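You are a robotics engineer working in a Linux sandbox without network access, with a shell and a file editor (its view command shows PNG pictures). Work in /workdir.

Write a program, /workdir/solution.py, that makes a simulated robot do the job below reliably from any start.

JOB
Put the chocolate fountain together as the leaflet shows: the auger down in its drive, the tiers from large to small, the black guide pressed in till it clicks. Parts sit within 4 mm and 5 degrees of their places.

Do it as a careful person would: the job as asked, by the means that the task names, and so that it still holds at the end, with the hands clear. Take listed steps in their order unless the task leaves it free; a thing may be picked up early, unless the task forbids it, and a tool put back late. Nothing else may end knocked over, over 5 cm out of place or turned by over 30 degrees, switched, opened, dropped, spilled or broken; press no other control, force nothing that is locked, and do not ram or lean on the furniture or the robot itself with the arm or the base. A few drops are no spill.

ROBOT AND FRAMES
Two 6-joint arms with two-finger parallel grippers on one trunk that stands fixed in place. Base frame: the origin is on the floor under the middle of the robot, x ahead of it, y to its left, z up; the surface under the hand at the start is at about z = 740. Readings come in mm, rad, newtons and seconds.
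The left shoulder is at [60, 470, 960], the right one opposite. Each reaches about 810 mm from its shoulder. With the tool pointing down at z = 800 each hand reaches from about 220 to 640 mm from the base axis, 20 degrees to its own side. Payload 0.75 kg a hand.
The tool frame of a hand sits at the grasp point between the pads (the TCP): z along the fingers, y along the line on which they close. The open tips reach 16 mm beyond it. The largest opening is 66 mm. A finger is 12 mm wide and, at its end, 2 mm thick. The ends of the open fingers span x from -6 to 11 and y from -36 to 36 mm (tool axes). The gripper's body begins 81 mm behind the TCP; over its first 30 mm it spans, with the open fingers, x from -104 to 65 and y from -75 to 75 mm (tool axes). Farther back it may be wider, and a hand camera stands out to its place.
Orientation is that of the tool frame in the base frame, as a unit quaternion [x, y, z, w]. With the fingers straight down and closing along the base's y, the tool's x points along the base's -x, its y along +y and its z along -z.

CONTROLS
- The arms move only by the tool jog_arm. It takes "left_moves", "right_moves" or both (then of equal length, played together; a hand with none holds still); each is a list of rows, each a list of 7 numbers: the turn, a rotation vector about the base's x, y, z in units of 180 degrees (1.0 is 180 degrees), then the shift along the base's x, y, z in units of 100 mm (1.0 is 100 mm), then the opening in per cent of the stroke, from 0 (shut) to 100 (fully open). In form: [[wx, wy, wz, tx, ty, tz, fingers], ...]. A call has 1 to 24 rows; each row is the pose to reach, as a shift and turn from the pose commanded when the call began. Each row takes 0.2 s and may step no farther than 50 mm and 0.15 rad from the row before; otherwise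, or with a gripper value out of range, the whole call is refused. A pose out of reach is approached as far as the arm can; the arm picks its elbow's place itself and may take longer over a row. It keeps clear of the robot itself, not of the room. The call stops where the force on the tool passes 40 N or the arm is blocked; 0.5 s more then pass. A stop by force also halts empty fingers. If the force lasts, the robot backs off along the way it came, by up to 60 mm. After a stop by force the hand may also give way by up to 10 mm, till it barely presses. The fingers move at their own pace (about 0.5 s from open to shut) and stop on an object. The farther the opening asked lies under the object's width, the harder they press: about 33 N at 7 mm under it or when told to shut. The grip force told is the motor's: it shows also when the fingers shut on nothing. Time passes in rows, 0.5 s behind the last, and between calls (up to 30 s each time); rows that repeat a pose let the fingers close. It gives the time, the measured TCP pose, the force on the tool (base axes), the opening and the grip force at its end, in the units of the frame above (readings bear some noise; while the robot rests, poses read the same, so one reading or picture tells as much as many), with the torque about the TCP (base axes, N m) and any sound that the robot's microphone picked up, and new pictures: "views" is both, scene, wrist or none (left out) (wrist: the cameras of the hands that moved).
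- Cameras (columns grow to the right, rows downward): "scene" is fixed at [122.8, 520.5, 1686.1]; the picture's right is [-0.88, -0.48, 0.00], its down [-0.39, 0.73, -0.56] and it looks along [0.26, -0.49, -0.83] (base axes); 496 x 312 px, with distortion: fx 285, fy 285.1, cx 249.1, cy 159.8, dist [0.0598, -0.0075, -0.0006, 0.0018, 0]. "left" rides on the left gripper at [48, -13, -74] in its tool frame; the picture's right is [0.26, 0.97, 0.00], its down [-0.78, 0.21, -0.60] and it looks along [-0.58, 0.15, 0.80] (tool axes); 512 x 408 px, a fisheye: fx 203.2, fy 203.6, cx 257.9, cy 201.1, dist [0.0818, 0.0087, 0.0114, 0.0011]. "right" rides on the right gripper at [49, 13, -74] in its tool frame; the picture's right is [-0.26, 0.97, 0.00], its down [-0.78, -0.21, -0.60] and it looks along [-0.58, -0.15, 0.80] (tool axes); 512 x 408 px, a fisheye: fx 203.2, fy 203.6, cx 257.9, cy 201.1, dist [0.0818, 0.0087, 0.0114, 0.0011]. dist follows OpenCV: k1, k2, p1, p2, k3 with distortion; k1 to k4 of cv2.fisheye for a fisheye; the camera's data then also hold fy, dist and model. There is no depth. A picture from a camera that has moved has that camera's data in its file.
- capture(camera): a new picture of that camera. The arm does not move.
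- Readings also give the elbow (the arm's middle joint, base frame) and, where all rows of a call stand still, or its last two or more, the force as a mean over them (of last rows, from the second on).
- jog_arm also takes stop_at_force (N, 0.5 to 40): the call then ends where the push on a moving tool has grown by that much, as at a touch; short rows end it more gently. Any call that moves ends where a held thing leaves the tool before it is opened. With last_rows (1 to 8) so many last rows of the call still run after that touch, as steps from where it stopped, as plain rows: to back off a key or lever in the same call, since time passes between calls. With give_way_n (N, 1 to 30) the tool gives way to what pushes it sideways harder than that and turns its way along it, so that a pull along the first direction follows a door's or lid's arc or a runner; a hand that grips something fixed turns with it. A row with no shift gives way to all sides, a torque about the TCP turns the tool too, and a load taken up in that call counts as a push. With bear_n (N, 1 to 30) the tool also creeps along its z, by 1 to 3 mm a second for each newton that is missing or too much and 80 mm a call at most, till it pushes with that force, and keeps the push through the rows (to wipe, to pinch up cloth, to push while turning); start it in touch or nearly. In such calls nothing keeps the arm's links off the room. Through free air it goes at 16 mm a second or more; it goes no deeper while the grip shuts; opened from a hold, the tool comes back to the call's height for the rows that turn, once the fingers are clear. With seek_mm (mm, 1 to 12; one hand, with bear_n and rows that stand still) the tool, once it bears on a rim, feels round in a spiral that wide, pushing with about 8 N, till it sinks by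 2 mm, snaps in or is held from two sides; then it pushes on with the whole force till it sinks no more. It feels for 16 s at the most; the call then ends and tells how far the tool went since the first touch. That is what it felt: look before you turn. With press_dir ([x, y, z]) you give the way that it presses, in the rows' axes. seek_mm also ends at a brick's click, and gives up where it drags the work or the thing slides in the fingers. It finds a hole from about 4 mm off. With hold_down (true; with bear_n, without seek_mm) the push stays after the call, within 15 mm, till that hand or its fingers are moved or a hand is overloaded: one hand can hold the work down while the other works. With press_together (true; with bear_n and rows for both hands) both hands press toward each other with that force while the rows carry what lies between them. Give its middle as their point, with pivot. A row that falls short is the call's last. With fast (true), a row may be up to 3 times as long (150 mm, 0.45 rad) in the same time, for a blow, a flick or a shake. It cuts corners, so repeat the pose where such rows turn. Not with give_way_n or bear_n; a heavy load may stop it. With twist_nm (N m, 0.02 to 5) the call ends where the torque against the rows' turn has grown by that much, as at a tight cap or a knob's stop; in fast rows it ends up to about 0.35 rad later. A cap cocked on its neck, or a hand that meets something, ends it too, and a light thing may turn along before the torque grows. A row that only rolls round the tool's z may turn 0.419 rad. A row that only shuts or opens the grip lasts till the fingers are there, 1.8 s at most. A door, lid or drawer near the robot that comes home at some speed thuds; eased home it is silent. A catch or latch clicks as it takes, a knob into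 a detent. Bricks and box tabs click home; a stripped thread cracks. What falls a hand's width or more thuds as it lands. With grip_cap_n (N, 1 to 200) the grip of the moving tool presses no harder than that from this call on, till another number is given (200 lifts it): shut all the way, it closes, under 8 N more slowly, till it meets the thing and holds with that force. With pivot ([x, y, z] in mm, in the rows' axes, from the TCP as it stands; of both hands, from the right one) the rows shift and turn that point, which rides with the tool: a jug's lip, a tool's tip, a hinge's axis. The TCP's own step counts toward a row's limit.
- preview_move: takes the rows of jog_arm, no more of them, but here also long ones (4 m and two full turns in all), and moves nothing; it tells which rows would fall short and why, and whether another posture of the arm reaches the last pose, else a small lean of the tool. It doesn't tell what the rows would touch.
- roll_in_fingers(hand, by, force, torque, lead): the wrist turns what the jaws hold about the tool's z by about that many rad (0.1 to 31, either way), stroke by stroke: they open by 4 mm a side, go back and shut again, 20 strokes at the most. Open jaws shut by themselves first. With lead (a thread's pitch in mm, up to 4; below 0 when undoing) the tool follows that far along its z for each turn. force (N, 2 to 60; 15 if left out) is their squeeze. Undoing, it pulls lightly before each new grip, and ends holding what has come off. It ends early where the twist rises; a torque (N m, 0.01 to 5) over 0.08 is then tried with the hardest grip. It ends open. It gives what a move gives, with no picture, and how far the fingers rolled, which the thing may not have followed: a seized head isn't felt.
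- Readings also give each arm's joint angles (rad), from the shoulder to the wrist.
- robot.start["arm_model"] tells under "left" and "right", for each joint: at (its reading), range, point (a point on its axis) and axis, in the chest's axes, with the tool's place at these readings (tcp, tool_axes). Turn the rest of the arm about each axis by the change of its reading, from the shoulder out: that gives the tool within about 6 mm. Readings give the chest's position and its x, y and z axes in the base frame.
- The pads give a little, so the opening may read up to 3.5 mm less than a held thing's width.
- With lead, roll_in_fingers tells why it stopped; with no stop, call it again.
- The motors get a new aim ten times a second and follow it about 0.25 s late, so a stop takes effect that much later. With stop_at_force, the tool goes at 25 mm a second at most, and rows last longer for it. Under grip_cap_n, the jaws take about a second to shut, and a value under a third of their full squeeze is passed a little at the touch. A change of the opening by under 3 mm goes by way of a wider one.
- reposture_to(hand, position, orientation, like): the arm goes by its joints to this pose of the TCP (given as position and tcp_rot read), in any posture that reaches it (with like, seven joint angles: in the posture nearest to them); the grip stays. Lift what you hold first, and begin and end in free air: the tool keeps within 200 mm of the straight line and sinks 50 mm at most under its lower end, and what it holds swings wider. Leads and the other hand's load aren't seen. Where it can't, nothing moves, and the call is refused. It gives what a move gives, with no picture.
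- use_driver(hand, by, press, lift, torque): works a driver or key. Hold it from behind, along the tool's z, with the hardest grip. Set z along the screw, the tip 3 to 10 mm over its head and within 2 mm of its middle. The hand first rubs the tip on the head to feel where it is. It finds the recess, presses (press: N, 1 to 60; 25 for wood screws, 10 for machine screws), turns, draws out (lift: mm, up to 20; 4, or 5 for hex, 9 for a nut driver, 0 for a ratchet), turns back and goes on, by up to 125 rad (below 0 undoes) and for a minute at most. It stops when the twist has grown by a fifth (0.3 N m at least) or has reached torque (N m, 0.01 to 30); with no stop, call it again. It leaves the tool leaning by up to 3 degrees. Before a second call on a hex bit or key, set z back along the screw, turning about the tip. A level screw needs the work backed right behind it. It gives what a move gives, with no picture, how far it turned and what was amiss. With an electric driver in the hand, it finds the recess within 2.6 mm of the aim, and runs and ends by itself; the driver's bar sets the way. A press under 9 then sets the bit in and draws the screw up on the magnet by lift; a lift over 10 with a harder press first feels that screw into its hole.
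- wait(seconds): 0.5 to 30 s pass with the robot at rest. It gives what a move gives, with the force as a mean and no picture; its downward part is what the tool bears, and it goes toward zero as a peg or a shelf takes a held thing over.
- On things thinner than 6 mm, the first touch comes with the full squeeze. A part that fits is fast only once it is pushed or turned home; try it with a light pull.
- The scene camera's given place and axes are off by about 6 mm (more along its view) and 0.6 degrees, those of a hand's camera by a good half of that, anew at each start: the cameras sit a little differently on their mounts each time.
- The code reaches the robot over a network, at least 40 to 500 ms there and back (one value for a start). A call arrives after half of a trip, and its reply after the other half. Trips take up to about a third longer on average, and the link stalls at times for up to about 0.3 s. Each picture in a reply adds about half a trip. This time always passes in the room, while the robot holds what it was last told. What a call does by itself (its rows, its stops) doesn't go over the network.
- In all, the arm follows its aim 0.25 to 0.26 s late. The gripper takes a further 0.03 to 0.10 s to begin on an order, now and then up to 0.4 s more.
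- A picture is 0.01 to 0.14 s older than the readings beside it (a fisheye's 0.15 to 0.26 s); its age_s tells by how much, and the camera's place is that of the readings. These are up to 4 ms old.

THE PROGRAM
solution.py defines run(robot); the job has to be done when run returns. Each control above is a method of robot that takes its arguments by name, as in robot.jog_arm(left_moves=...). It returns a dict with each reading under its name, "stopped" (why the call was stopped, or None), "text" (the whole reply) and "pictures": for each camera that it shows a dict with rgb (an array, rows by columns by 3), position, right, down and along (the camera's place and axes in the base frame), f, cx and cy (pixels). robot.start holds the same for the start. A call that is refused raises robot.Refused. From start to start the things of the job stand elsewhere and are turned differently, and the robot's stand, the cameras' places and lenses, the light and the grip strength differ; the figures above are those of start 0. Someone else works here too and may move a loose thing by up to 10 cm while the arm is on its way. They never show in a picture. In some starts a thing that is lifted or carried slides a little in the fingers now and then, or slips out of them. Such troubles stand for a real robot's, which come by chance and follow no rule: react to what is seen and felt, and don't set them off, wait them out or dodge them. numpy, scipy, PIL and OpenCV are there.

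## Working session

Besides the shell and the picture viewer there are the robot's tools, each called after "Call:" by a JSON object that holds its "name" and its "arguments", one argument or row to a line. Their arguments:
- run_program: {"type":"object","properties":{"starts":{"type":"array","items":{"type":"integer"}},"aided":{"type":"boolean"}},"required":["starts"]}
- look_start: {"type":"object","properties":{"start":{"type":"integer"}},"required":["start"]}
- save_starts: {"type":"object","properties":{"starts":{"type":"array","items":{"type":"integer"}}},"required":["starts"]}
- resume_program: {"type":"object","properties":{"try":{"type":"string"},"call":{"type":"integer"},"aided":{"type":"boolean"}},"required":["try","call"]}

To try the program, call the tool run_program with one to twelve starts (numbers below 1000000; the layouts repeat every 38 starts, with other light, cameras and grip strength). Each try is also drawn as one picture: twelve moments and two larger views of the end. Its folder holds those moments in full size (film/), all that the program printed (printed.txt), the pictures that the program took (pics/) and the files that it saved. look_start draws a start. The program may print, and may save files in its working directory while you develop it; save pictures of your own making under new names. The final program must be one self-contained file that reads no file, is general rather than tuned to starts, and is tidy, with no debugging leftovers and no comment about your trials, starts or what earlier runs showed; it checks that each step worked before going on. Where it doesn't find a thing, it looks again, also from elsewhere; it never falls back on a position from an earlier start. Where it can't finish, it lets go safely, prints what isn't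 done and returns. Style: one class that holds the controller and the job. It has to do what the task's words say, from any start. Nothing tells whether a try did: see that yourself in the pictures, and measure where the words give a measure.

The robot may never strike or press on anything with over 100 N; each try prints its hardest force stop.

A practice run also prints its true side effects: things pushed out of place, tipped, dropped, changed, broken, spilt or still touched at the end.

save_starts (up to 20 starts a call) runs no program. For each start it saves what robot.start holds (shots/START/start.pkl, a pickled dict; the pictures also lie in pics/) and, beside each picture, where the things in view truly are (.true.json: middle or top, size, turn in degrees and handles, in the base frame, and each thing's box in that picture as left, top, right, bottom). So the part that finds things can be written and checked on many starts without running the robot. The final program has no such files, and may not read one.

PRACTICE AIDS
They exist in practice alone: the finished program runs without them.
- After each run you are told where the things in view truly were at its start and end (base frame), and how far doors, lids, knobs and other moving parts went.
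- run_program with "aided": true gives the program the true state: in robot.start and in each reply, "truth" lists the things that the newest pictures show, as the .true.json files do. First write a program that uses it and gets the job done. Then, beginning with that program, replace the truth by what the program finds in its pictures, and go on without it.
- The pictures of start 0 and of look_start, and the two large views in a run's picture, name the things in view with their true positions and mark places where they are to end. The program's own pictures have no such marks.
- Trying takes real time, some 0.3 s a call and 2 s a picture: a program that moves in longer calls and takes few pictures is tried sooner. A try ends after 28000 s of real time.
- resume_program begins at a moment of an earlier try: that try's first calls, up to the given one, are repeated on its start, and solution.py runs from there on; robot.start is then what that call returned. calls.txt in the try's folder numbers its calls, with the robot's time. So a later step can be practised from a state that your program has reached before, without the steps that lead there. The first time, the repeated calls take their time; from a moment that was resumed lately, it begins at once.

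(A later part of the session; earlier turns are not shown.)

```bash
cd /workdir && cat src/c_vision.py && cat src/b_shapes.py && cat mock.py && cat e11.py && cat e12.py && nproc
```

```text
# ---------------------------------------------------------------- cameras and outline fitting

def project(shot, points):
    d = local(shot.frame, points)
    x, y, z, k = d[..., 0], d[..., 1], d[..., 2], shot.dist
    if shot.fisheye:
        r = np.hypot(x, y) + 1e-9
        t = np.minimum(np.arctan2(r, z), 1.5)
        t2 = t * t
        s = t * (1 + t2 * (k[0] + t2 * (k[1] + t2 * (k[2] + t2 * k[3])))) / r
        u, v = x * s, y * s
    else:
        a, b = np.clip(x / np.maximum(z, 1), -1.5, 1.5), np.clip(y / np.maximum(z, 1), -1.5, 1.5)
        r2 = a * a + b * b
        s = 1 + r2 * (k[0] + r2 * (k[1] + r2 * k[4]))
        u = a * s + 2 * k[2] * a * b + k[3] * (r2 + 2 * a * a)
        v = b * s + k[2] * (r2 + 2 * b * b) + 2 * k[3] * a * b
    return np.stack([u, v], -1) * shot.focal + shot.centre


def make_shot(picture):
    axes = np.array([picture["right"], picture["down"], picture["along"]], float).T
    rgb = np.asarray(picture["rgb"])[..., :3]
    shot = SimpleNamespace(
        frame=pose(Rotation.from_matrix(axes).as_matrix(), picture["position"]), rgb=rgb,
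        fisheye=picture.get("model") == "fisheye", dist=np.asarray(picture["dist"], float),
        focal=np.array([picture["f"], picture.get("fy", picture["f"])]),
        centre=np.array([picture["cx"], picture["cy"]]), free={})
    shot.image = cv2.GaussianBlur((rgb.astype(np.float32) / 255) ** 2.2, (0, 0), 0.6)
    rows, columns = np.mgrid[:rgb.shape[0], :rgb.shape[1]]
    inside = np.hypot(columns - shot.centre[0], rows - shot.centre[1]) < (246 if shot.fisheye else 1e4)
    shot.depth = np.pad(np.where(inside, 1e4, 0)[2:-2, 2:-2], 2).astype(np.float32)
    return shot


def cover(shot, centres, radii):
    """Enter balls into a shot's map of how far it can see at each pixel."""
    eye = shot.frame[:3, 3]
    distances = length(centres - eye)
    for i in np.argsort(-distances):
        ray = (centres[i] - eye) / distances[i]
        if distances[i] > radii[i] + 12 and ray @ shot.frame[:3, 2] > 0.15:
            across = unit(np.cross(ray, shot.frame[:3, 1] + 1e-3))
            a = np.linspace(0, 2 * np.pi, 12, endpoint=False)[:, None]
            spread = np.tan(np.arcsin(radii[i] / distances[i]) + 0.012)
            ring = eye + ray + spread * (np.cos(a) * across + np.sin(a) * np.cross(ray, across))
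            ball = cv2.fillConvexPoly(np.zeros(shot.depth.shape, np.uint8), np.rint(project(shot, ring)).astype(int), 1)
            np.minimum(shot.depth, distances[i], out=shot.depth, where=ball > 0)


def lookup(image, pixels):
    """The nearest pixels of an image; those outside take the value at its border."""
    ij = np.rint(pixels).astype(int)
    return image[np.clip(ij[..., 1], 0, image.shape[0] - 1), np.clip(ij[..., 0], 0, image.shape[1] - 1)]


def hidden(profile, points, eye):
    """Which points a solid of revolution hides from the eye (all in the solid's frame)."""
    distance = length(eye - points)[:, None]
    d = (eye - points) / distance
    step = np.diff(profile, axis=0)
    dz = np.where(np.abs(step[:, 1]) < 1e-3, 1e-3, step[:, 1])
    u0, u1 = (points[:, 2:] - profile[:-1, 1]) / dz, d[:, 2:] / dz
    r0, r1 = profile[:-1, 0] + step[:, 0] * u0, step[:, 0] * u1
    a = (d[:, :2] ** 2).sum(1, keepdims=True) - r1 * r1 + 1e-12
    b = (points[:, :2] * d[:, :2]).sum(1, keepdims=True) - r0 * r1
    square = b * b - a * ((points[:, :2] ** 2).sum(1, keepdims=True) - r0 * r0)
    out = np.zeros(len(points), bool)
    for sign in (-1, 1):
        t = (sign * np.sqrt(np.maximum(square, 0)) - b) / a
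        u = u0 + u1 * t
        out |= ((square > 0) & (t > 0.05) & (t < distance) & (u >= 0) & (u <= 1)).any(1)
    return out


def outline(shape, eye, step):
    """Points, tangents and outward normals of the edges that a shape shows to the eye."""
    found = [np.zeros((0, 9))]
    if shape.profile is not None:
        r, z = shape.profile.T
        along = unit(np.diff(shape.profile, axis=0))
        nr, nz = along[:, 1], -along[:, 0]
        reach, facing = np.hypot(*eye[:2]) + 1e-9, np.arctan2(eye[1], eye[0])
        level = nr * r[:-1] + nz * (z[:-1] - eye[2])
        for i in range(len(r) - 1):
            if i and r[i] > 0.5 and shape.marks[i] >= 0:
                a = np.linspace(0, 2 * np.pi, max(10, int(2 * np.pi * r[i] / step)), endpoint=False)
                below, above = (nr[j] * reach * np.cos(a) > level[j] for j in (i - 1, i))
                a = a[(below != above) | (below & (shape.marks[i] > 0))] + facing
                c, s, m = np.cos(a), np.sin(a), unit(np.array([nr[i - 1] + nr[i], nz[i - 1] + nz[i]]))
                found.append(np.c_[r[i] * c, r[i] * s, z[i] + 0 * a, -s, c, 0 * a, m[0] * c, m[0] * s, m[1] + 0 * a])
            if abs(nr[i]) * reach > abs(level[i]) and shape.marks[i] > -2:
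                count = int(round(np.hypot(r[i + 1] - r[i], z[i + 1] - z[i]) / step))
                f = np.tile((np.arange(count) + 0.5) / max(count, 1), 2)
                a = facing + np.repeat([-1, 1], count) * np.arccos(level[i] / (nr[i] * reach))
                c, s, radius = np.cos(a), np.sin(a), r[i] + f * (r[i + 1] - r[i])
                found.append(np.c_[radius * c, radius * s, z[i] + f * (z[i + 1] - z[i]), along[i, 0] * c,
                                   along[i, 0] * s, along[i, 1] + 0 * a, nr[i] * c, nr[i] * s, nz[i] + 0 * a])
    if shape.wires:
        start, end = np.array(list(shape.wires(eye))).transpose(1, 0, 2)
        counts = np.maximum(1, np.rint(length(end - start) / step)).astype(int)
        i = np.repeat(np.arange(len(counts)), counts)
        f = (np.cumsum(counts)[i] - np.arange(len(i)) - 0.5) / counts[i]
        found.append(np.c_[start[i] + f[:, None] * (end - start)[i], unit(end - start)[i], np.zeros((len(i), 3))])
    return np.split(np.vstack(found), 3, axis=1)


def visible_edges(shot, frame, body, bodies, spacing):
    """The edges of a body, standing at frame, that the shot can show."""
    eye = shot.frame[:3, 3]
    eye_in_body = local(frame, eye)
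    distance = max(length(eye_in_body - body.shape.middle), 60)
    points, tangents, normals = outline(body.shape, eye_in_body, spacing * distance / shot.focal[0])
    lifted = carry(frame, points + 0.3 * normals)
    seen = lookup(shot.depth, project(shot, lifted)) > length(lifted - eye)
    for other in bodies:
        if other.shape.profile is not None and seen.any():
            seen[seen] = ~hidden(other.shape.profile, local(other.frame, lifted[seen]), local(other.frame, eye))
    return carry(frame, points[seen]), tangents[seen] @ frame[:3, :3].T


def edge_strength(shot, pixels, normals, offsets):
    """The change of light across each edge point at the given offsets along its normal, and its contrast."""
    grid = np.r_[offsets[0] - 0.5, offsets, offsets[-1] + 0.5]
    line = pixels[:, None] + grid[None, :, None] * normals[:, None]
    side = (normals[:, ::-1] * [-1, 1])[:, None]
    colour = 0
    for k in (-1, 0, 1):
        at = (line + k * side).astype(np.float32)
        colour = colour + cv2.remap(shot.image, at[..., 0], at[..., 1], cv2.INTER_CUBIC,
                                    borderMode=cv2.BORDER_REPLICATE) / 3
    change = np.sqrt(((colour[:, 2:] - colour[:, :-2]) ** 2).mean(-1))
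    return np.stack([change, change / (np.maximum(colour[:, 1:-1].mean(-1), 0) + 0.01) ** 0.7], -1)


def edge_tables(strength, offsets, spread):
    """For each edge point and offset: how well nearby image edges support it, and where they lie."""
    (middle, contrast), before, after = strength[:, 1:-1].transpose(2, 0, 1), strength[:, :-2, 0], strength[:, 2:, 0]
    weight = ((middle > before) & (middle >= after)) * contrast ** 2 / (contrast ** 2 + 0.08 ** 2)
    place = offsets[1:-1] + 0.5 * np.clip((after - before) / (2 * (2 * middle - before - after) + 1e-9), -0.5, 0.5)
    kernel = np.exp(-0.5 * ((offsets[1:-1, None] - offsets) / spread) ** 2)
    total = weight @ kernel
    return total / (total + 0.3) * 1.3, (weight * place) @ kernel / (total + 1e-9)


def fit_outlines(shots, bodies, search=0.0, starts=150, spacing=3.0):
    """Move shots and bodies so that the bodies' edges lie on those of the pictures.

    Each has `free`, a dict of named 6 x n matrices: its twists per standard deviation of
    unknowns that it may share with others. `search` is the farthest shift tried, in pixels.
    Frames are changed in place; each body gets `support`, the share of its edges that was found.
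    """
    things, slots, size = shots + bodies, {}, 0
    for thing in things:
        for name, columns in thing.free.items():
            if name not in slots:
                slots[name] = slice(size, size + columns.shape[1])
                size += columns.shape[1]
    bases, origins = {}, [thing.frame for thing in things]
    for thing in things:
        bases[id(thing)] = np.zeros((6, size))
        for name, columns in thing.free.items():
            bases[id(thing)][:, slots[name]] = columns
    x, information = np.zeros(size), np.eye(size)
    rounds = [(search, (4, 2.5, 1.5, 1))] * (search > 8) + [(min(search, 8), (2, 1.3, 0.9))] * (search > 0)
    for number, (span, spreads) in enumerate(rounds + [(0, (1.2, 0.8)), (0, (0.7, 0.6))]):
        offsets = np.arange(-np.ceil(span) - 4, np.ceil(span) + 4.1, 0.5)
        rows, strengths, owners = [], [], []
        for shot in shots:
            for index, body in enumerate(bodies):
                points, tangents = visible_edges(shot, body.frame, body, bodies, spacing * (1.5 if span > 8 else 1))
                if len(points) == 0:
                    continue
                pixels = project(shot, points)
                slope = np.stack([project(shot, points + 0.01 * e) - pixels for e in EYE], -1) / 0.01
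                normals = unit(np.einsum("nij,nj->ni", slope, tangents))[:, ::-1] * [1, -1]
                g = np.einsum("ni,nij->nj", normals, slope)
                rows.append(np.c_[g, np.cross(points - body.frame[:3, 3], g)] @ bases[id(body)]
                            - np.c_[g, np.cross(points - shot.frame[:3, 3], g)] @ bases[id(shot)])
                strengths.append(edge_strength(shot, pixels, normals, offsets))
                owners.append(np.full(len(points), index))
        if not rows:
            owners, support = np.zeros(0, int), np.zeros((1, 0))
            break
        slope, strength, owners = np.vstack(rows), np.vstack(strengths), np.concatenate(owners)
        steps = np.zeros((1, size))
        if span:
            steps = np.random.default_rng(number).normal(size=(starts // (number + 1), size))
            steps[0] = 0
            steps /= np.maximum(1, 1.3 * np.percentile(np.abs(steps @ slope.T), 90, axis=1) / span)[:, None]
        for spread in spreads:
            weights, places = edge_tables(strength, offsets, spread)
            share = 1 / (0.6 + spread) ** 2
            for _ in range(5):
                now = steps @ slope.T
                at = np.arange(len(slope)), np.clip(np.rint(2 * (now - offsets[0])).astype(int), 0, len(offsets) - 1)
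                support = weights[at]
                information = slope.T @ (slope * (support.mean(0) * share + 1e-4)[:, None]) + np.eye(size)
                pull = (support * np.clip(places[at] - now, -2 * spread, 2 * spread) * share) @ slope - x - steps
                steps = steps + np.linalg.solve(information, pull.T).T * (1.3 if span else 1.0)
            order = np.argsort(0.5 * ((x + steps) ** 2).sum(1) - 0.5 * support.sum(1))
            steps, support = steps[order[:max(1, len(order) // 2)]], support[order]
        x = x + steps[0]
        for thing, origin in zip(things, origins):
            thing.frame = twisted(origin, bases[id(thing)] @ x)
    for index, body in enumerate(bodies):
        body.count = int((owners == index).sum())
        body.support = float(support[0, owners == index].mean()) if body.count else 0.0
    spread = np.linalg.inv(information)
    return SimpleNamespace(value={name: x[at] for name, at in slots.items()},
                           spread={name: spread[at, at] for name, at in slots.items()},
                           score=float(support[0].sum() - x @ x))


def best_guess(shots, shape, frames, doubts, search):
    """The body that fits the shots best, of those fitted from these frames with doubts (mm across, mm along, rad)."""
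    (across, along, lean), guesses = doubts, [body(shape, frame) for frame in frames]
    for shot in shots:
        shot.free = {}
    for guess in guesses:
        axes, middle = guess.frame[:3, :3].T, carry(guess.frame, shape.middle)
        guess.free = {0: np.c_[slides(axes) * [across, across, along], lean * twists(guess.frame, axes[:2], middle)]}
        fit_outlines(shots, [guess], search)
    return max(guesses, key=lambda guess: (guess.support - 0.4) * np.sqrt(guess.count))


def wood(shot):
    """How brown each pixel is, from 0 to 1."""
    image = cv2.GaussianBlur(shot.image, (0, 0), 0.7) + 0.002
    warmth = np.log(image[..., 0] / image[..., 2])
    grey = np.percentile(warmth[(shot.depth > 5000) & (image[..., 1] > 0.1)], 35)
    return np.clip((warmth - grey - 0.3) / 0.25, 0, 1) * (image[..., 0] < 4 * image[..., 1])


def wood_only(shot):
    """A copy of the shot that shows only where it is brown."""
    grey = cv2.GaussianBlur(0.2 + 0.3 * wood(shot), (0, 0), 0.8)
    return SimpleNamespace(**{**vars(shot), "image": cv2.merge([grey] * 3)})


def find_board(shots):
    """The frame of the board that covers most of what is brown at its height."""
    x, y = np.mgrid[150:800:10, -700:900:10]
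    points, brown, seen = np.stack([x, y, 0 * x + BOARD_TOP], -1), 0, 1e-9
    for shot in shots:
        pixels = project(shot, points)
        free = lookup(shot.depth, pixels) > 5000
        brown, seen = brown + free * lookup(wood(shot), pixels), seen + free
    votes = np.where(seen > 0.5, brown / seen - 0.15, 0)
    score = cv2.GaussianBlur(cv2.blur(votes, (84, 36), borderType=cv2.BORDER_CONSTANT), (0, 0), 1.5)
    return pose(EYE, points[np.unravel_index(score.argmax(), score.shape)] - [5, 5, 0])


def edge_field(shot, spread, known):
    """At each pixel: the doubled direction of nearby edges, weighted by their support, and whether it is seen.

    The edges of the known bodies are left out.
    """
    gx, gy = (cv2.Sobel(shot.image, -1, a, 1 - a, scale=1 / 8) for a in (1, 0))
    xx, yy, xy = (gx * gx).mean(-1), (gy * gy).mean(-1), (gx * gy).mean(-1)
    change, angle = np.sqrt(xx + yy), 0.5 * np.arctan2(2 * xy, xx - yy)
    contrast = change / (shot.image.mean(-1) + 0.01) ** 0.7
    rows, columns = np.mgrid[:angle.shape[0], :angle.shape[1]].astype(np.float32)
    dx, dy = np.cos(angle), np.sin(angle)
    sides = [cv2.remap(change, columns + k * dx, rows + k * dy, cv2.INTER_LINEAR) for k in (-1, 1)]
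    weight = (change >= np.maximum(*sides)) * contrast ** 2 / (contrast ** 2 + 0.07 ** 2)
    field = cv2.GaussianBlur(cv2.merge([weight * np.cos(2 * angle), weight * np.sin(2 * angle)]), (0, 0), spread)
    field *= 2.5 * spread / np.maximum(1, 2.5 * spread * length(field))[..., None]
    field = np.dstack([field, np.ones_like(weight)])
    for thing in known:
        if thing.shape.profile is not None:
            skin = project(shot, carry(thing.frame, thing.shape.balls[:, :3]))
            cv2.fillConvexPoly(field, cv2.convexHull(np.rint(skin).astype(np.int32)), (0, 0, 0.3))
    return field * (shot.depth > 5000)[..., None]


def sweep(shots, fields, shape, rotation, places):
    """How much more the shots speak for than against a shape, turned so, at each of many places."""
    scores, cells = np.zeros(len(places)), np.unique(places[:, :2] // 100 @ [1, 99], return_inverse=True)[1]
    for cell in range(cells.max() + 1):
        members = places[cells == cell]
        frame = pose(rotation, members.mean(0))
        for shot, field in zip(shots, fields):
            eye = local(frame, shot.frame[:3, 3])
            points, tangents, normals = outline(shape, eye, 5 * length(eye) / shot.focal[0])
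            if shape.profile is not None:
                seen = ~hidden(shape.profile, points + 0.3 * normals, eye)
                points, tangents = points[seen], tangents[seen]
            u, v = unit(project(shot, carry(frame, points + tangents)) - project(shot, carry(frame, points))).T
            found = lookup(field, project(shot, points @ rotation.T + members[:, None]))
            scores[cells == cell] += np.einsum("pnk,nk->p", found, np.c_[v * v - u * u, -2 * u * v, 0 * u - 0.25])
    return scores


def darkness(shots, points, bodies):
    """How much the shots speak for a small black thing at each of these points."""
    total = 0
    for shot in shots:
        light, eye = np.log(shot.image[..., 0] + 0.005), shot.frame[:3, 3]
        seen = (shot.depth > 5000).astype(np.float32)
        around = cv2.GaussianBlur(light * seen, (0, 0), 9) / (cv2.GaussianBlur(seen, (0, 0), 9) + 1e-6)
        spots = (np.clip(around - cv2.GaussianBlur(light, (0, 0), 2), 0, 1.5) - 0.3) * seen
        free = [~hidden(b.shape.profile, local(b.frame, points), local(b.frame, eye))
                for b in bodies if b.shape.profile is not None]
        total = total + lookup(spots, project(shot, points)) * np.all(free, 0)
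    return total


# ---------------------------------------------------------------- the parts (mm)

BOARD_TOP, AUGER_PITCH = 754.0, 16.0


def solid(*rows, wires=None, hull=None):
    """A solid of revolution from rows of (radius, height, mark), going up its outside.

    Mark 1: the circle shows as a line; 0: only as a silhouette; -1: never; -2: nor does the next face.
    `wires` gives further edges, `hull` a wider profile that holds them.
    """
    rows = np.array(rows, float)
    hull = rows[:, :2] if hull is None else np.array(hull, float)
    radius, height = hull.max(0)
    empty = np.ones((int(height) + 200, int(radius) + 100), np.uint8)
    cv2.fillPoly(empty, [np.rint(hull + [0, 100]).astype(np.int32)], 0)
    field = cv2.distanceTransform(empty, cv2.DIST_L2, 5)
    rims = [(r, z) for a, b in zip(hull, hull[1:]) for r, z in np.linspace(a, b, int(length(b - a) / 25) + 2)[1:]]
    skin = [(r * np.cos(a), r * np.sin(a), z, 2) for r, z in rims
            for a in np.linspace(0, 2 * np.pi, int(r / 6) + 3, endpoint=False)]
    return SimpleNamespace(
        profile=rows[:, :2], marks=rows[:, 2], wires=wires, radius=radius, height=height, middle=UP * height / 2,
        balls=np.array(skin), gap=lambda p: lookup(field, np.stack([length(p[..., :2]), p[..., 2] + 100], -1)))


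def block(low, high, wires=None):
    middle, half = np.add(low, high) / 2, np.subtract(high, low) / 2
    return SimpleNamespace(profile=None, wires=wires, middle=middle, radius=length(half[:2]),
                           gap=lambda p: length(np.maximum(np.abs(p - middle) - half, 0)))


def body(shape, frame):
    return SimpleNamespace(shape=shape, frame=frame, free={}, support=0.0, count=0)


def tier(radius, height, bore):
    collar, shoulder = bore + 2.6, height - 15
    dome = [(collar + f * (radius - collar), g * shoulder, 0) for f, g in ((0.85, 0.395), (0.6, 0.735), (0.3, 0.95))]
    return solid((bore, shoulder - 2, -2), (radius - 1, 0, -2), (radius, 0.5, 1), *dome, (collar, shoulder, 1),
                 (collar, height, 1), (bore, height, 1), (bore, shoulder - 2, -1))


def flight_edges(eye):
    heights = np.arange(20, 169, AUGER_PITCH / 14)
    angles = 2 * np.pi * (heights - 164) / AUGER_PITCH
    points = np.c_[10.9 * np.cos(angles), 10.9 * np.sin(angles), heights]
    edges, nearness = np.stack([points[:-1], points[1:]], 1), np.cos(angles[:-1] - np.arctan2(eye[1], eye[0]))
    near, below, sharp = nearness > 0, eye[2] < heights[:-1], np.abs(nearness) < 0.87
    return np.vstack([edges[sharp & (near | below)] - 0.7 * UP, edges[sharp & (near == below)] + 0.7 * UP])


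def board_edges(eye):
    for axis, half, width in ((0, 180, 420), (1, 420, 180)):
        for side in (-1, 1):
            middle = side * width * EYE[1 - axis] - UP * (14 if side * eye[1 - axis] > width else 1)
            yield middle - (half - 25) * EYE[axis], middle + (half - 25) * EYE[axis]


def holder_edges(eye):
    corners = np.array([(30, 30, 0), (-30, 30, 0), (-30, -30, 0), (30, -30, 0), (30, 30, 0)], float)
    for a, b in zip(corners, corners[1:]):
        yield a + 45 * UP, b + 45 * UP
        if (eye - a) @ (a + b) > 0:
            yield from ((a, b), (a, a + 45 * UP), (b, b + 45 * UP))


SHAPES = {
    "board": block((-180, -420, -14), (180, 420, 0), board_edges),
    "holder": block((-30, -30, 0), (30, 30, 45), holder_edges),
    "base": solid((0, 3, -2), (79.3, 3, 0), (71, 67.5, 0), (69.2, 72.6, 0), (60, 75, 1), (11, 75, 1), (11, 96, 0),
                  (10, 97, 0), (0, 97, -1),
                  hull=((0, 0), (89, 0), (89, 45), (73, 50), (70, 75), (11, 75), (11, 97), (0, 97))),
    "basin": solid((11.4, 0, -2), (61.6, 0, 0), (97.3, 37, 0), (96.8, 38, 1), (60.6, 2.5, 1), (13.3, 2.5, -1),
                   (13.3, 21.6, 0), (11.4, 21.6, 1), (11.4, 0, -1)),
    "column": solid((12.8, 1, -2), (14, 0, 1), (24.9, 0, 1), (24.9, 75.5, 1), (21.9, 76, -1), (21.9, 116, 1),
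                    (18.9, 116.5, -1), (18.9, 152.3, 1), (15.9, 153, -1), (15.9, 185.2, 1), (12.8, 185.2, 1),
                    (12.8, 1, -1)),
    "auger": solid((0, 0, -2), (3.5, 0, 0), (4.9, 2.5, 0), (4.9, 16.5, 0), (3.9, 17, -1), (3.9, 206.7, 0),
                   (0, 206.7, -1), wires=flight_edges,
                   hull=((0, 0), (5, 0), (11, 20), (11, 169), (4, 169), (4, 207), (0, 207))),
    "large tier": tier(71.3, 40.7, 22.5),
    "middle tier": tier(57.2, 36.7, 19.5),
    "small tier": tier(43.3, 33.5, 16.5),
    "crown": solid((16.5, 0, -2), (19.6, 0, 0), (19.6, 12.7, 0), (26.9, 16.7, 1), (26.9, 27.7, 1), (24.8, 27.7, 1),
                   (24.8, 18.8, 1), (12.9, 15, 1), (12.9, 12, -1), (16.5, 12, -1)),
    "guide": solid((5.3, 0, -2), (8, 0, 0), (8, 33.8, 1), (5.3, 33.8, 1), (5.3, 0, -1),
                   hull=((0, 0), (13, 0), (17, 10), (17, 13), (8, 13), (8, 34), (0, 34))),
}
AUGER_IN_HOLDER = pose(turn(-np.pi / 2 * UP), 4 * UP)
KNOB = solid((0, 0, -2), (11.7, 0, 0), (11.5, 8.5, 1), (0, 8.5, -1))
KNOB_PLACE = pose(turn([np.pi / 2, 0, 0]), (0, -75.5, 30))
COLUMN_SKETCH = solid((0, 0, -2), (25, 0, 0), (25, 40, 0), (16, 185, 0), (0, 185, -1))
TABLE_AND_WALL = block((-900, -900, -99), (900, 900, -14)), block((-900, 640, -14), (900, 900, 900))
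LEAFLET = tuple(block((front, -450, low), (900, 200, high))
                for front, low, high in ((225, -14, 60), (245, 60, 140), (270, 140, 255)))
OVER_BOARD = block((-200, -440, 0), (300, 440, 215))
PLATFORM = block((-300, -700, 0), (180, 700, 835))
from lib import *
import sys
class Stub:
    Refused=KeyError
    def __init__(s,S): s.start=S
    def wait(s,**k): return None
class Mock(Fountain):
    def note(s,r): return super().note(r) if r else r
    def drive(s,arm,path,learn=True,force=None):
        arm.read=np.array(path[-1]); arm.width=arm.width if arm.opening==0 else arm.opening
        if force is not None: s.clicked=True
    def set_fingers(s,arm,o,**k): arm.opening=min(o,STROKE); arm.width=arm.opening or max(s.span(arm,s.cur)-1.3,2)
    def photograph(s,*a): return []
    def measure(s,*a,**k):
        for t in s.things.values(): t.support=.8
        for a in s.arms:
            if a.held: s.things[a.held].frame=s.tool(a)@a.grip
    def survey(s): pass
    def spot(s,*a): pass
    def follow(s,arm,*a): s.measure()
    def begin(s): pass
    def install(s,n): s.cur=n; r=super().install(n); s.out.append('|' if r else 'FAIL '+n); return r
    def pick(s,arm,name,tool): s.cur=name; s.out.append(name[:2]+arm.name[0].upper()); return super().pick(arm,name,tool)
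    def watch(s,*a,**k):
        ok=super().watch(*a,**k)
        if not ok: s.out.append('nowatch')
        return ok
def mock(st,noise=5,seed=0,cls=Mock,edit=None):
    f=cls(Stub(load(f'/workdir/shots/{st}/start.pkl'))); f.out=[]; r=np.random.default_rng(st+100*seed); d=np.r_[r.normal(size=2)*noise,0]
    f.things={n:body(SHAPES[n],shifted(true_frame(n,t),d)) for n,t in truth(st).items() if n in SHAPES}
    for a in f.arms: a.read=joints_for(a.shoulder,pose(attitude(0,.2),(340,a.side*160,1090)))
    if edit: edit(f)
    import io,contextlib; b=io.StringIO(); t0=time.time()
    with contextlib.redirect_stdout(b): f.run()
    print(st,*f.out,sorted(set(b.getvalue().split('\n')[:-2])) or '',round(time.time()-t0),flush=True); return f
if __name__=='__main__':
    for st in eval(sys.argv[1]): mock(st,seed=int(sys.argv[2]) if len(sys.argv)>2 else 0)
from off import *
import sys,lib
def test(run,first=1):
    st=int(run.split('start')[1]); f,shots,T=surveyed(f'runs/{run}/survey{first}.pkl'); k=[first]; t0=time.time()
    def look_round(stray=0):
        p=f'runs/{run}/survey{k[0]}.pkl'
        if not os.path.exists(p): p=f'runs/{run}/survey{first}.pkl'
        k[0]+=1; sh=[revive(s) for s in load(p)['shots']]
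        for s in sh: s.arm=s.arm and [a for a in f.arms if a.name==s.arm.name][0]
        return sh
    f.look_round=look_round; ft=f.find_tipped
    def find_tipped(name,shots):
        was=f.things.get(name); ft(name,shots); b=f.things.get(name)
        print(run,name,'was',was and '%.2f'%was.support,'true',truth(st)[name]['centre'],truth(st)[name]['tilt'],'kept' if b is was else '%.2f/%d %s tilt %.0f to %.0f'%(b.support,b.count,carry(b.frame,b.shape.middle),np.degrees(np.arccos(b.frame[2,2])),np.degrees(np.arctan2(b.frame[1,2],b.frame[0,2]))),round(time.time()-t0),flush=True)
    f.find_tipped=find_tipped; Fountain.survey(f); return f
if __name__=='__main__':
    for r in sys.argv[1:]: test(r.split(':')[0],int((r+':1').split(':')[1]))
from mock import *
SW=[0,20,40,55,70,85,-20]
FT=load('fallen.pkl')
class M(Mock):
    def pick(s,arm,name,tool):
        h=inverse(s.things[name].frame)@tool
        if name=='column': print('  pick',arm.name,'z %.0f rel %.0f'%(carry(h,PARTS[name].pinch)[2],np.degrees(np.arccos(-h[2,2]))),'tool',tool[:3,3],tool[:3,2]*10,'q',joints_for(arm.shoulder,tool),'part',s.things[name].frame[:3,3],s.things[name].frame[:3,2]*10,file=sys.stderr)
        return super().pick(arm,name,tool)
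    def draw_out(s,arm):
        a=s.tool(arm); super().draw_out(arm); P=pose(EYE,PARTS['column'].pinch); arm.grip=P@pose(spin(1,np.radians(SW[seed])))@inverse(P)@arm.grip; s.measure(); print('  drawn',(s.tool(arm)-a)[:3,3],s.clearance(arm,s.joints(arm),arm.width,s.load(arm)),file=sys.stderr)
    def install(s,n): return super().install(n) if n in ('basin','column') or len(sys.argv)>3 else False
for st in eval(sys.argv[1]):
  for seed in range(int(sys.argv[2])):
    def edit(f):
        d=f.things['board'].frame[:3,3]-true_frame('board',truth(st)['board'])[:3,3]
        if st in FT: f.things['column'].frame=shifted(FT[st],d)
        if st==33: F=tipped('large',10,np.radians(-110)); f.things['large'].frame=shifted(F,np.array([352,-333,772])+d-carry(F,SHAPES['large'].middle))
    mock(st,seed=seed,cls=M,edit=edit)
2
```

```bash
cd /workdir && cat src/g_seeing.py && cat off.py && cat lib.py && cat build.sh && ls runs/039_start604 && head -c 1500 runs/039_start604/calls.txt && ls runs/039_start604/pics | head -20 && cat runs/039_start604/pics/$(ls runs/039_start604/pics | grep right.json | sed -n 3p)
```

```text
    # ------------------------------------------------------------ looking

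    def calibrate_mount(self, arm):
        """Find where the camera really sits on the hand, from the edges of the open fingers."""
        shot = make_shot(self.robot.start["pictures"][arm.name])
        shot.frame, shot.free = arm.mount, {"mount": np.diag([3, 3, 3, 0.004, 0.004, 0.004])}
        edges = FINGER_EDGES + [0, arm.width / 2, 0]
        fingers = body(block((0, 0, 0), (0, 0, 0), lambda eye: np.vstack([edges, edges * [1, -1, 1]])), pose())
        fit_outlines([shot], [fingers], 22, 200)
        if fingers.support > 0.7:
            arm.mount = shot.frame

    def shot_of(self, picture, arm=None):
        """A picture just taken by this arm's camera, or by the fixed one, with what the arms hide in it."""
        shot = make_shot(picture)
        shot.arm, shot.frame = arm, self.scene
        if arm:
            arm.drift = np.clip(length((arm.read - arm.looked) * LEVERS) / 300, 0.15, 0.5)
            arm.looked, shot.read, shot.frame = arm.read, arm.read, self.tool(arm) @ arm.mount
            cover(shot, carry(self.tool(arm), [(24, y, -95) for y in range(-72, 73, 6)]), np.full(25, 12.0))
        for each in self.arms:
            cover(shot, *arm_balls(each, self.joints(each), each.width))
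        return shot

    def photograph(self, *arms):
        self.note(self.robot.wait(seconds=0.5))
        return [self.shot_of(self.robot.capture(camera=arm.name)["pictures"][arm.name], arm) for arm in arms]

    def overview(self):
        return self.shot_of(self.robot.capture(camera="scene")["pictures"]["scene"])

    def measure(self, shots, doubts, search=8.0, drift=None):
        """Fit the arms' joint offsets, and the things named in doubts (mm across, mm up, rad), to the shots.

        Unless `drift` says otherwise, an arm's offsets are doubted by how far it has moved since its last look.
        """
        sigma = {arm.name: JOINT_DOUBT * (drift or arm.drift) for arm in self.arms}
        for number, shot in enumerate(shots):
            shot.frame, shot.free = self.scene, {"scene": (drift or 1) * np.diag([1.5] * 3 + [0.002] * 3)}
            if shot.arm:
                links = chain(shot.arm.shoulder, shot.read + shot.arm.offset)
                shot.frame = links.tool @ shot.arm.mount
                shot.free = {shot.arm.name: joint_twists(links, shot.frame[:3, 3]) * sigma[shot.arm.name],
                             number: np.diag([0.4] * 3 + [0.002] * 3)}
        for name, thing in self.things.items():
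            across, up, lean = doubts.get(name, (0.7, 0.3, 0))
            thing.free, centre = {}, carry(thing.frame, thing.shape.middle)
            for arm in self.arms:
                if arm.held == name:
                    links = chain(arm.shoulder, self.joints(arm))
                    thing.frame, centre = links.tool @ arm.grip, links.tool[:3, 3]
                    thing.free[arm.name] = joint_twists(links, thing.frame[:3, 3]) * sigma[arm.name]
            tilts = [UP] if thing.shape.profile is None else thing.frame[:3, :2].T
            thing.free[name] = np.c_[slides(np.diag([across, across, up])), lean * twists(thing.frame, tilts, centre)]
        before = {name: thing.frame for name, thing in self.things.items()}
        result = fit_outlines(shots, list(self.things.values()), search)
        self.scene = next((shot.frame for shot in shots if shot.arm is None), self.scene)
        for name, thing in self.things.items():
            thing.seen = thing.frame
            if name not in doubts:
                thing.frame = before[name]
        for arm in self.arms:
            arm.offset = arm.offset + sigma[arm.name] * result.value.get(arm.name, 0)
            if arm.held:
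                thing = self.things[arm.held]
                arm.grip = inverse(self.tool(arm)) @ thing.seen if arm.held in doubts else arm.grip
                thing.frame = self.tool(arm) @ arm.grip
        return result

    def spot(self, name, shots, doubt):
        """Shift a part to where the shots show it best, near to where it is thought to be."""
        thing, shifts = self.things[name], np.mgrid[-10:11, -10:11, -10:11].reshape(3, -1).T / 3
        fields = [edge_field(shot, 1.5, []) for shot in shots]
        scores = sweep(shots, fields, thing.shape, thing.frame[:3, :3], thing.frame[:3, 3] + doubt * shifts)
        thing.frame = shifted(thing.frame, doubt * shifts[(scores - 0.5 * length(shifts) ** 2).argmax()])

    def follow(self, arm, doubts, search):
        """Measure the part in a hand; where that leaves doubt, search for it with all cameras."""
        name, grip, shots = arm.held, arm.grip, self.photograph(arm)
        slanted = name == "column" and (self.tool(arm) @ grip)[2, 2] < 0.95
        if not slanted:
            self.measure(shots, {name: doubts}, search)
        if slanted or self.doubtful(name):
            self.regain(arm, grip, shots + self.photograph(self.other(arm)) + [self.overview()])

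    def doubtful(self, name):
        """Whether too few edges of a held part were found; the column's sides fit even where it has slid."""
        return self.things[name].support < (0.62 if name == "column" else 0.4)

    def regain(self, arm, grip, shots):
        """Find how far the held part has swung or slid between the fingers since it had this grip."""
        name, shape, pinch = arm.held, SHAPES[arm.held], pose(EYE, PARTS[arm.held].pinch)
        swings = pinch @ pose(spin(1, np.radians(np.arange(-96, 97, 6)))) @ inverse(pinch) @ grip
        above = np.clip(shape.height - local(grip, pinch[:3, 3])[2], 0, 48)
        slips = grip @ pose(EYE, -np.arange(-8, above + 4, 4)[:, None] * UP)
        best = best_guess(shots, shape, self.tool(arm) @ np.vstack([swings, slips]), (1.5, 2, 0.03), 16)
        arm.grip = inverse(self.tool(arm)) @ best.frame
        self.confirm(name, shots, {name: (1, 1, 0.02)}, 6)

    def confirm(self, name, shots, doubts, search):
        """Measure, and make sure that the named part shows where it is thought to be."""
        self.measure(shots, doubts, search)
        if self.things[name].support < 0.35:
            raise RuntimeError(f"the {name} is not where it was expected")
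from dev import *
def offline(st,run='025'):
    d=load(glob.glob(f'/workdir/runs/{run}_start{st}/survey.pkl')[0]); S=load(f'/workdir/shots/{st%38}/start.pkl')
    f=Fountain(SimpleNamespace(start=S)); f.arms=d['arms']; shots=[revive(s) for s in d['shots']]
    for s in shots:
        if not hasattr(s,'arm'): s.arm=None
    f.scene=shots[0].frame; f.things={'board':body(SHAPES['board'],d['board'])}
    return f,shots,{n:true_frame(n,t) for n,t in truth(st).items() if n in SHAPES}
import glob
def replay(path):
    d=load(path); f=Fountain.__new__(Fountain); b=d['before']; f.arms=b['arms']; f.things=thaw(b['things'],False); f.done=['base']; f.scene=np.eye(4)
    shots=[revive(s) for s in d['shots']]
    for s in shots: s.arm=s.arm and [a for a in f.arms if a.name==s.arm.name][0]
    return f,shots,b['args'],d
def surveyed(path):
    d=load(path); f=Fountain.__new__(Fountain); f.arms=d['arms']; f.things=thaw(d['things'],False); f.done=d['done']; f.scene=d['scene']; f.keyed=False; f.random=np.random.default_rng(0); f.keep_out=()
    for a in f.arms: a.drift=.5
    shots=[revive(s) for s in d['shots']]
    for s in shots: s.arm=s.arm and [a for a in f.arms if a.name==s.arm.name][0]
    return f,shots,d['truth']
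# dev: load all src parts into one namespace
import glob as _g, pickle, json
_src=''.join(open(_f).read() for _f in sorted(_g.glob('/workdir/src/[a-z]_*.py')))
import linecache as _lc; _lc.cache['<src>']=(len(_src),None,_src.splitlines(True),'<src>')
exec(compile(_src,'<src>','exec'))
np.set_printoptions(linewidth=200,suppress=True,precision=1)
NAMES={'fountain base':'base','fountain basin':'basin','fountain column':'column','fountain auger':'auger','large tier':'large tier','middle tier':'middle tier','small tier':'small tier','fountain crown':'crown','auger guide':'guide','walnut serving board':'board','auger holder':'holder','fountain leaflet':'leaflet'}
def load(f): return pickle.load(open(f,'rb'))
def save(f,im): cv2.imwrite(f,im[...,::-1])
def truth(st):
    T={}
    for c in ['scene','left','right']:
        for t in json.load(open(f'/workdir/shots/{st%38}/pics/000_{c}.true.json'))['things']: T[NAMES[t['name']]]=t
    return T
def tile(ims,cols):
    while len(ims)%cols: ims=ims+[0*ims[0]]
    return np.vstack([np.hstack(ims[k:k+cols]) for k in range(0,len(ims),cols)])
def dark_mask(shot):
    g=cv2.GaussianBlur(shot.rgb.max(2),(0,0),1.5)<62
    g=cv2.morphologyEx(g.astype(np.uint8),cv2.MORPH_OPEN,np.ones((7,7),np.uint8))
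    n,lab=cv2.connectedComponents(g); keep=set(lab[330:].ravel()); keep.discard(0)
    shot.depth*=cv2.dilate(np.isin(lab,list(keep)).astype(np.uint8),np.ones((7,7),np.uint8))==0
def overlay(shot,bodies,size=600,focus=None,pad=15,gamma=0.7,box=None,spacing=4,flip=True):
    cols=[(0,255,0),(255,0,255),(0,255,255),(255,255,0),(255,80,0),(0,100,255)]
    U=[project(shot,visible_edges(shot,b.frame,b,bodies,spacing)[0]) if getattr(b,'only',None) in (None,shot) else np.zeros((0,2)) for b in bodies]
    if box is not None: c,half=np.array(box[:2]),box[2]
    elif focus is None or not sum(len(U[i]) for i in focus): c,half=np.array(shot.rgb.shape[1::-1])/2,shot.rgb.shape[1]/2
    else: uv=np.vstack([U[i] for i in focus]); c=(uv.min(0)+uv.max(0))/2; half=(uv.max(0)-uv.min(0)).max()/2+pad
    s=size/(2*half)*(-1 if flip and shot.fisheye else 1); A=np.array([[s,0,size/2-s*c[0]],[0,s,size/2-s*c[1]]])
    im=cv2.warpAffine((255*(shot.rgb/255.)**gamma).astype(np.uint8),A,(size,size),flags=cv2.INTER_CUBIC)
    for k,uv in enumerate(U):
        for p in uv@A[:,:2].T+A[:,2]: cv2.circle(im,(int(p[0]*16),int(p[1]*16)),17,cols[k%6],-1,cv2.LINE_AA,4)
    return im

def true_frame(name,t):
    if name=='board': return pose(spin(2,np.radians(t['yaw']+90)),t['centre'][:2]+[754])
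    F=pose(spin(2,np.radians(t['yaw'])),t['centre'][:2]+[t['foot_top_z'][0]])
    return F@pose(EYE,(0,5,0)) if name=='base' else F
import os,re,copy,time
def start_number(): return int(re.search(r'start(\d+)',os.getcwd()).group(1))
def freeze(things): return {n:(t.frame.copy(),getattr(t,'seen',t.frame).copy(),t.support,t.count) for n,t in things.items()}
def thaw(d,seen=True):
    out={}
    for n,(f,s,sup,c) in d.items(): out[n]=body(SHAPES[n],s if seen else f); out[n].support=sup; out[n].count=c
    return out
def bare(shot):
    s=copy.copy(shot); s.arm=shot.arm and SimpleNamespace(**vars(shot.arm)); s.image=None; s.depth=np.minimum(shot.depth,6e4).astype(np.uint16); return s
def revive(s):
    s.image=cv2.GaussianBlur((s.rgb.astype(np.float32)/255)**2.2,(0,0),0.6); s.depth=s.depth.astype(np.float32); return s
cd /workdir; cat src/[a-z]_*.py > solution.py; python -m pyflakes solution.py 2>/dev/null; python -c "import solution"; wc -l solution.py
calls.txt
film
film.png
pics
printed.txt
solution.py
1 1.3 s reposture_to
2 6.2 s jog_arm
3 7.4 s wait
4 7.6 s capture
5 8.8 s reposture_to
6 12.7 s jog_arm
7 13.8 s wait
8 14.0 s capture
9 14.4 s capture
10 18.9 s jog_arm
11 20.1 s wait
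12 20.2 s capture
13 24.6 s jog_arm
14 25.8 s wait
15 26.0 s capture
16 26.4 s capture
17 30.6 s jog_arm
18 31.7 s wait
19 31.9 s capture
20 36.3 s jog_arm
21 37.5 s wait
22 37.7 s capture
23 38.1 s capture
24 55.9 s jog_arm
25 57.1 s wait
26 57.3 s capture
27 61.7 s jog_arm
28 62.9 s wait
29 63.1 s capture
30 63.5 s capture
31 67.7 s jog_arm
32 68.8 s wait
33 69.0 s capture
34 73.7 s jog_arm
35 74.9 s wait
36 75.1 s capture
37 75.5 s capture
38 80.8 s jog_arm
39 81.9 s wait
40 82.2 s capture
41 86.2 s jog_arm
42 87.4 s wait
43 87.6 s capture
44 88.0 s capture
45 102.0 s jog_arm
46 103.2 s wait
47 103.4 s capture
48 107.8 s jog_arm
49 109.0 s wait
50 109.1 s capture
51 109.7 s capture
52 113.6 s jog_arm
53 114.8 s wait
54 115.0 s capture
55 119.2 s jog_arm
56 120.4 s wait
57 120.6 s capture
58 121.1 s capture
59 125.5 s jog_arm
60 126.7 s wait
61 126.9 s capture
62 131.2 s jog_arm
63 132.4 s wait
64 132.6 s capture
65 133.0 s capture
66 166.3 s jog_arm
67 169.4 s jog_arm
68 174.6 s jog_arm
69 175.8 s wait
70 176.0 s capture
71 179.5 s jog_arm
72 180.6 s wait
73 180.8 s capture
74 183.6 s jog_arm
75 185.1 s jog_arm
76 186.4 s jog_arm
77 189.1 s jog_arm
78 190.3 s wait
79 190.5 s capture
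80 195.8 s jog_arm
81 199.6 s jog_arm
82 203.3 s jog_arm
83 204.5 s wait
84 204.7 s capture
85 205.1 s capture000_left.json
000_left.png
000_right.json
000_right.png
000_scene.json
000_scene.png
005_left.json
005_left.png
010_right.json
010_right.png
011_scene.json
011_scene.png
015_left.json
015_left.png
019_right.json
019_right.png
020_scene.json
020_scene.png
024_left.json
024_left.png
{"position": [309.4, -309.9, 1150.4], "right": [-0.3496, 0.9359, 0.0431], "down": [0.6526, 0.2104, 0.7279], "along": [0.6722, 0.2827, -0.6843], "f": 203.2, "cx": 257.9, "cy": 201.1, "fy": 203.6, "dist": [0.0818, 0.0087, 0.0114, 0.0011], "model": "fisheye", "age_s": 0.187}
```

```bash
cd /workdir && cat src/e_parts.py && sed -n 1,60p src/f_control.py && cat devsol.py | head -80
```

```text
# ---------------------------------------------------------------- how each part is held and where it goes

PAD_MIDDLE = 3.0
AZIMUTHS = np.radians(np.arange(-180, 180, 7.5))
DETOUR = 9.0
COLUMN_BALANCE = 69.0


def handling(grasps, depth, on, seat, gates, mouth=0):
    """How a part is held and fitted.

    Each grasp is (radius, height, width, pitch, roll): the fingers close there, `depth` beyond the TCP.
    The part sits `seat` above the foot of the one it goes `on`. Its opening, at the height `mouth`, has to pass
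    a narrow place at each of the `gates`, which are heights above that seat.
    """
    radii, heights, widths, pitches, rolls = np.array(grasps, float).T
    rotations, pinch = attitude(0.0, np.radians(pitches), np.radians(rolls)), np.array([PAD_MIDDLE, 0, depth])
    return SimpleNamespace(holds=pose(rotations, np.c_[-radii, 0 * radii, heights] - rotations @ pinch), pinch=pinch,
                           heights=heights, widths=widths, opening=min(widths.max() + 24, STROKE),
                           on=on, seat=seat, gates=gates, mouth=UP * mouth)


def across(height, width, *pitches):
    return [(0, height, width, pitch, 0) for pitch in pitches]


PARTS = {
    "basin": handling([(86, 26, 2, 44, 90), (86, 26, 2, 44, -90)], 4, "base", 75, [22]),
    "column": handling(across(137, 37.6, 45, 55, 65, 75, 85) + across(94, 43.8, 50, 62, 75, 90)
                       + across(55, 49.8, 105, 120, 135) + across(15, 49.8, 125, 135, 141), 2, "basin", 2.5, [19]),
    "auger": handling(across(201, 8, 70, 80, 90, 100) + across(135, 22, 60, 75, 90), 7, "column", 5, [180, 162.5, 13]),
    "large tier": handling(across(36.7, 50.2, 45, 53, 60, 66), 4, "column", 51, [110, 40.5], 24),
    "middle tier": handling(across(32.7, 44.2, 45, 53, 60, 65), 4, "column", 95.5, [69, 36.3], 20),
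    "small tier": handling(across(29.5, 38.2, 45, 53, 60, 64), 4, "column", 135, [33], 17),
    "crown": handling(across(24, 53.8, 45, 53, 60), 4, "column", 173, [12]),
    "guide": handling(across(29, 16, 35, 45, 53, 60), 7, "crown", 9, [30, 9]),
}
SEARCH_ORDER = ("base", "basin", "large tier", "holder", "column", "middle tier", "small tier", "crown", "guide")
OVERLOOKS = np.array([(50, 310, 310, 80, 20), (-110, 330, 330, 35, 10), (-130, 130, 340, 22, 13)])
MEETING_PLACES = [pose(EYE, (x, y, z)) for x in (330, 410) for y in (-90, 0, 90) for z in (900, 960)]


def stands(frame):
    return frame[2, 2] > 0.997


def tipped(name, tilt, yaw):
    """The frame of a part that rests with its middle over the origin, tipped by tilt degrees towards the yaw."""
    frame = pose(spin(2, yaw) @ spin(1, np.radians(tilt))) @ pose(EYE, -SHAPES[name].middle)
    return shifted(frame, -carry(frame, SHAPES[name].balls[:, :3])[:, 2].min() * UP)


class Fountain:
    """The controller of both arms and the job that they do. A step that does not work raises RuntimeError."""

    def __init__(self, robot):
        self.robot, self.things, self.done, self.random = robot, {}, ["base"], np.random.default_rng(0)
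        self.arms = [SimpleNamespace(name=name, side=side, offset=np.zeros(6), lead=np.zeros((2, 6)), aim=None,
                                     shoulder=np.add(robot.start["chest position"], [60, 470 * side, 0]),
                                     opening=STROKE, held=None, grip=None, turn=0.0, looked=np.zeros(6), drift=0.5)
                     for name, side in (("left", 1), ("right", -1))]
        self.clicked, self.keyed, self.keep_out = False, False, ()
        self.troubles = RuntimeError, ValueError, LookupError, robot.Refused
        self.scene = make_shot(robot.start["pictures"]["scene"]).frame
        self.note(robot.start)
        for arm in self.arms:
            arm.mount = inverse(self.tool(arm)) @ make_shot(robot.start["pictures"][arm.name]).frame

    # ------------------------------------------------------------ readings and motion

    def note(self, reply):
        """Take over the readings of a reply; the tool's pose refines the coarse joint angles."""
        weights = np.array([4e-3] * 3 + [0.5] * 3)
        for arm in self.arms:
            signs = np.array([-arm.side, 1, 1, -arm.side, 1, -arm.side])
            q = np.delete(reply[f"{arm.name}_joint angles"], 2) * signs
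            told = pose(Rotation.from_quat(reply[f"{arm.name}_tcp_rot"]).as_matrix(), reply[f"{arm.name}_position"])
            links = chain(arm.shoulder, q)
            slope = weights[:, None] * joint_twists(links, links.tool[:3, 3])
            miss = weights * twist_between(links.tool, told)
            arm.read = q + np.linalg.solve(slope.T @ slope + np.eye(6), slope.T @ miss)
            arm.width = reply[f"{arm.name}_gripper_width"]
            arm.force = np.array(reply[f"{arm.name}_wrist_force"])
        heard = str(reply.get("heard"))
        self.clicked = "snap" in heard or "click" in heard or self.clicked and "pop" not in heard
        return reply

    def joints(self, arm):
        return arm.read + arm.offset

    def tool(self, arm):
        return chain(arm.shoulder, self.joints(arm)).tool

    def other(self, arm):
        return self.arms[arm is self.arms[0]]

    def send(self, arm, aims, **options):
        """Command a row for each of these joint aims, with more rows where a step would be too long."""
        if arm.aim is None:
            here = chain(arm.shoulder, arm.read).tool
            self.note(self.robot.reposture_to(hand=arm.name, position=here[:3, 3].tolist(),
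                                              orientation=Rotation.from_matrix(here[:3, :3]).as_quat().tolist()))
            arm.aim = joints_for(arm.shoulder, here)
        rows, pending = [arm.aim], list(aims)[::-1]
        while pending:
            step = twist_between(*chain(arm.shoulder, [rows[-1], pending[-1]]).tool)
            count = int(max(length(step[:3]) / 47, length(step[3:]) / 0.14)) + 1
            if count == 1:
                rows.append(pending.pop())
            else:
import sys; sys.path.insert(0,'/workdir')
from dev import *
def run(robot):
    Dev(robot).run()
```

Call:
{"name": "save_starts", "arguments": {
  "starts": [604]
}}

```text
shots/604: start.pkl, pics/000_scene.true.json, pics/000_right.true.json, pics/000_left.true.json
```

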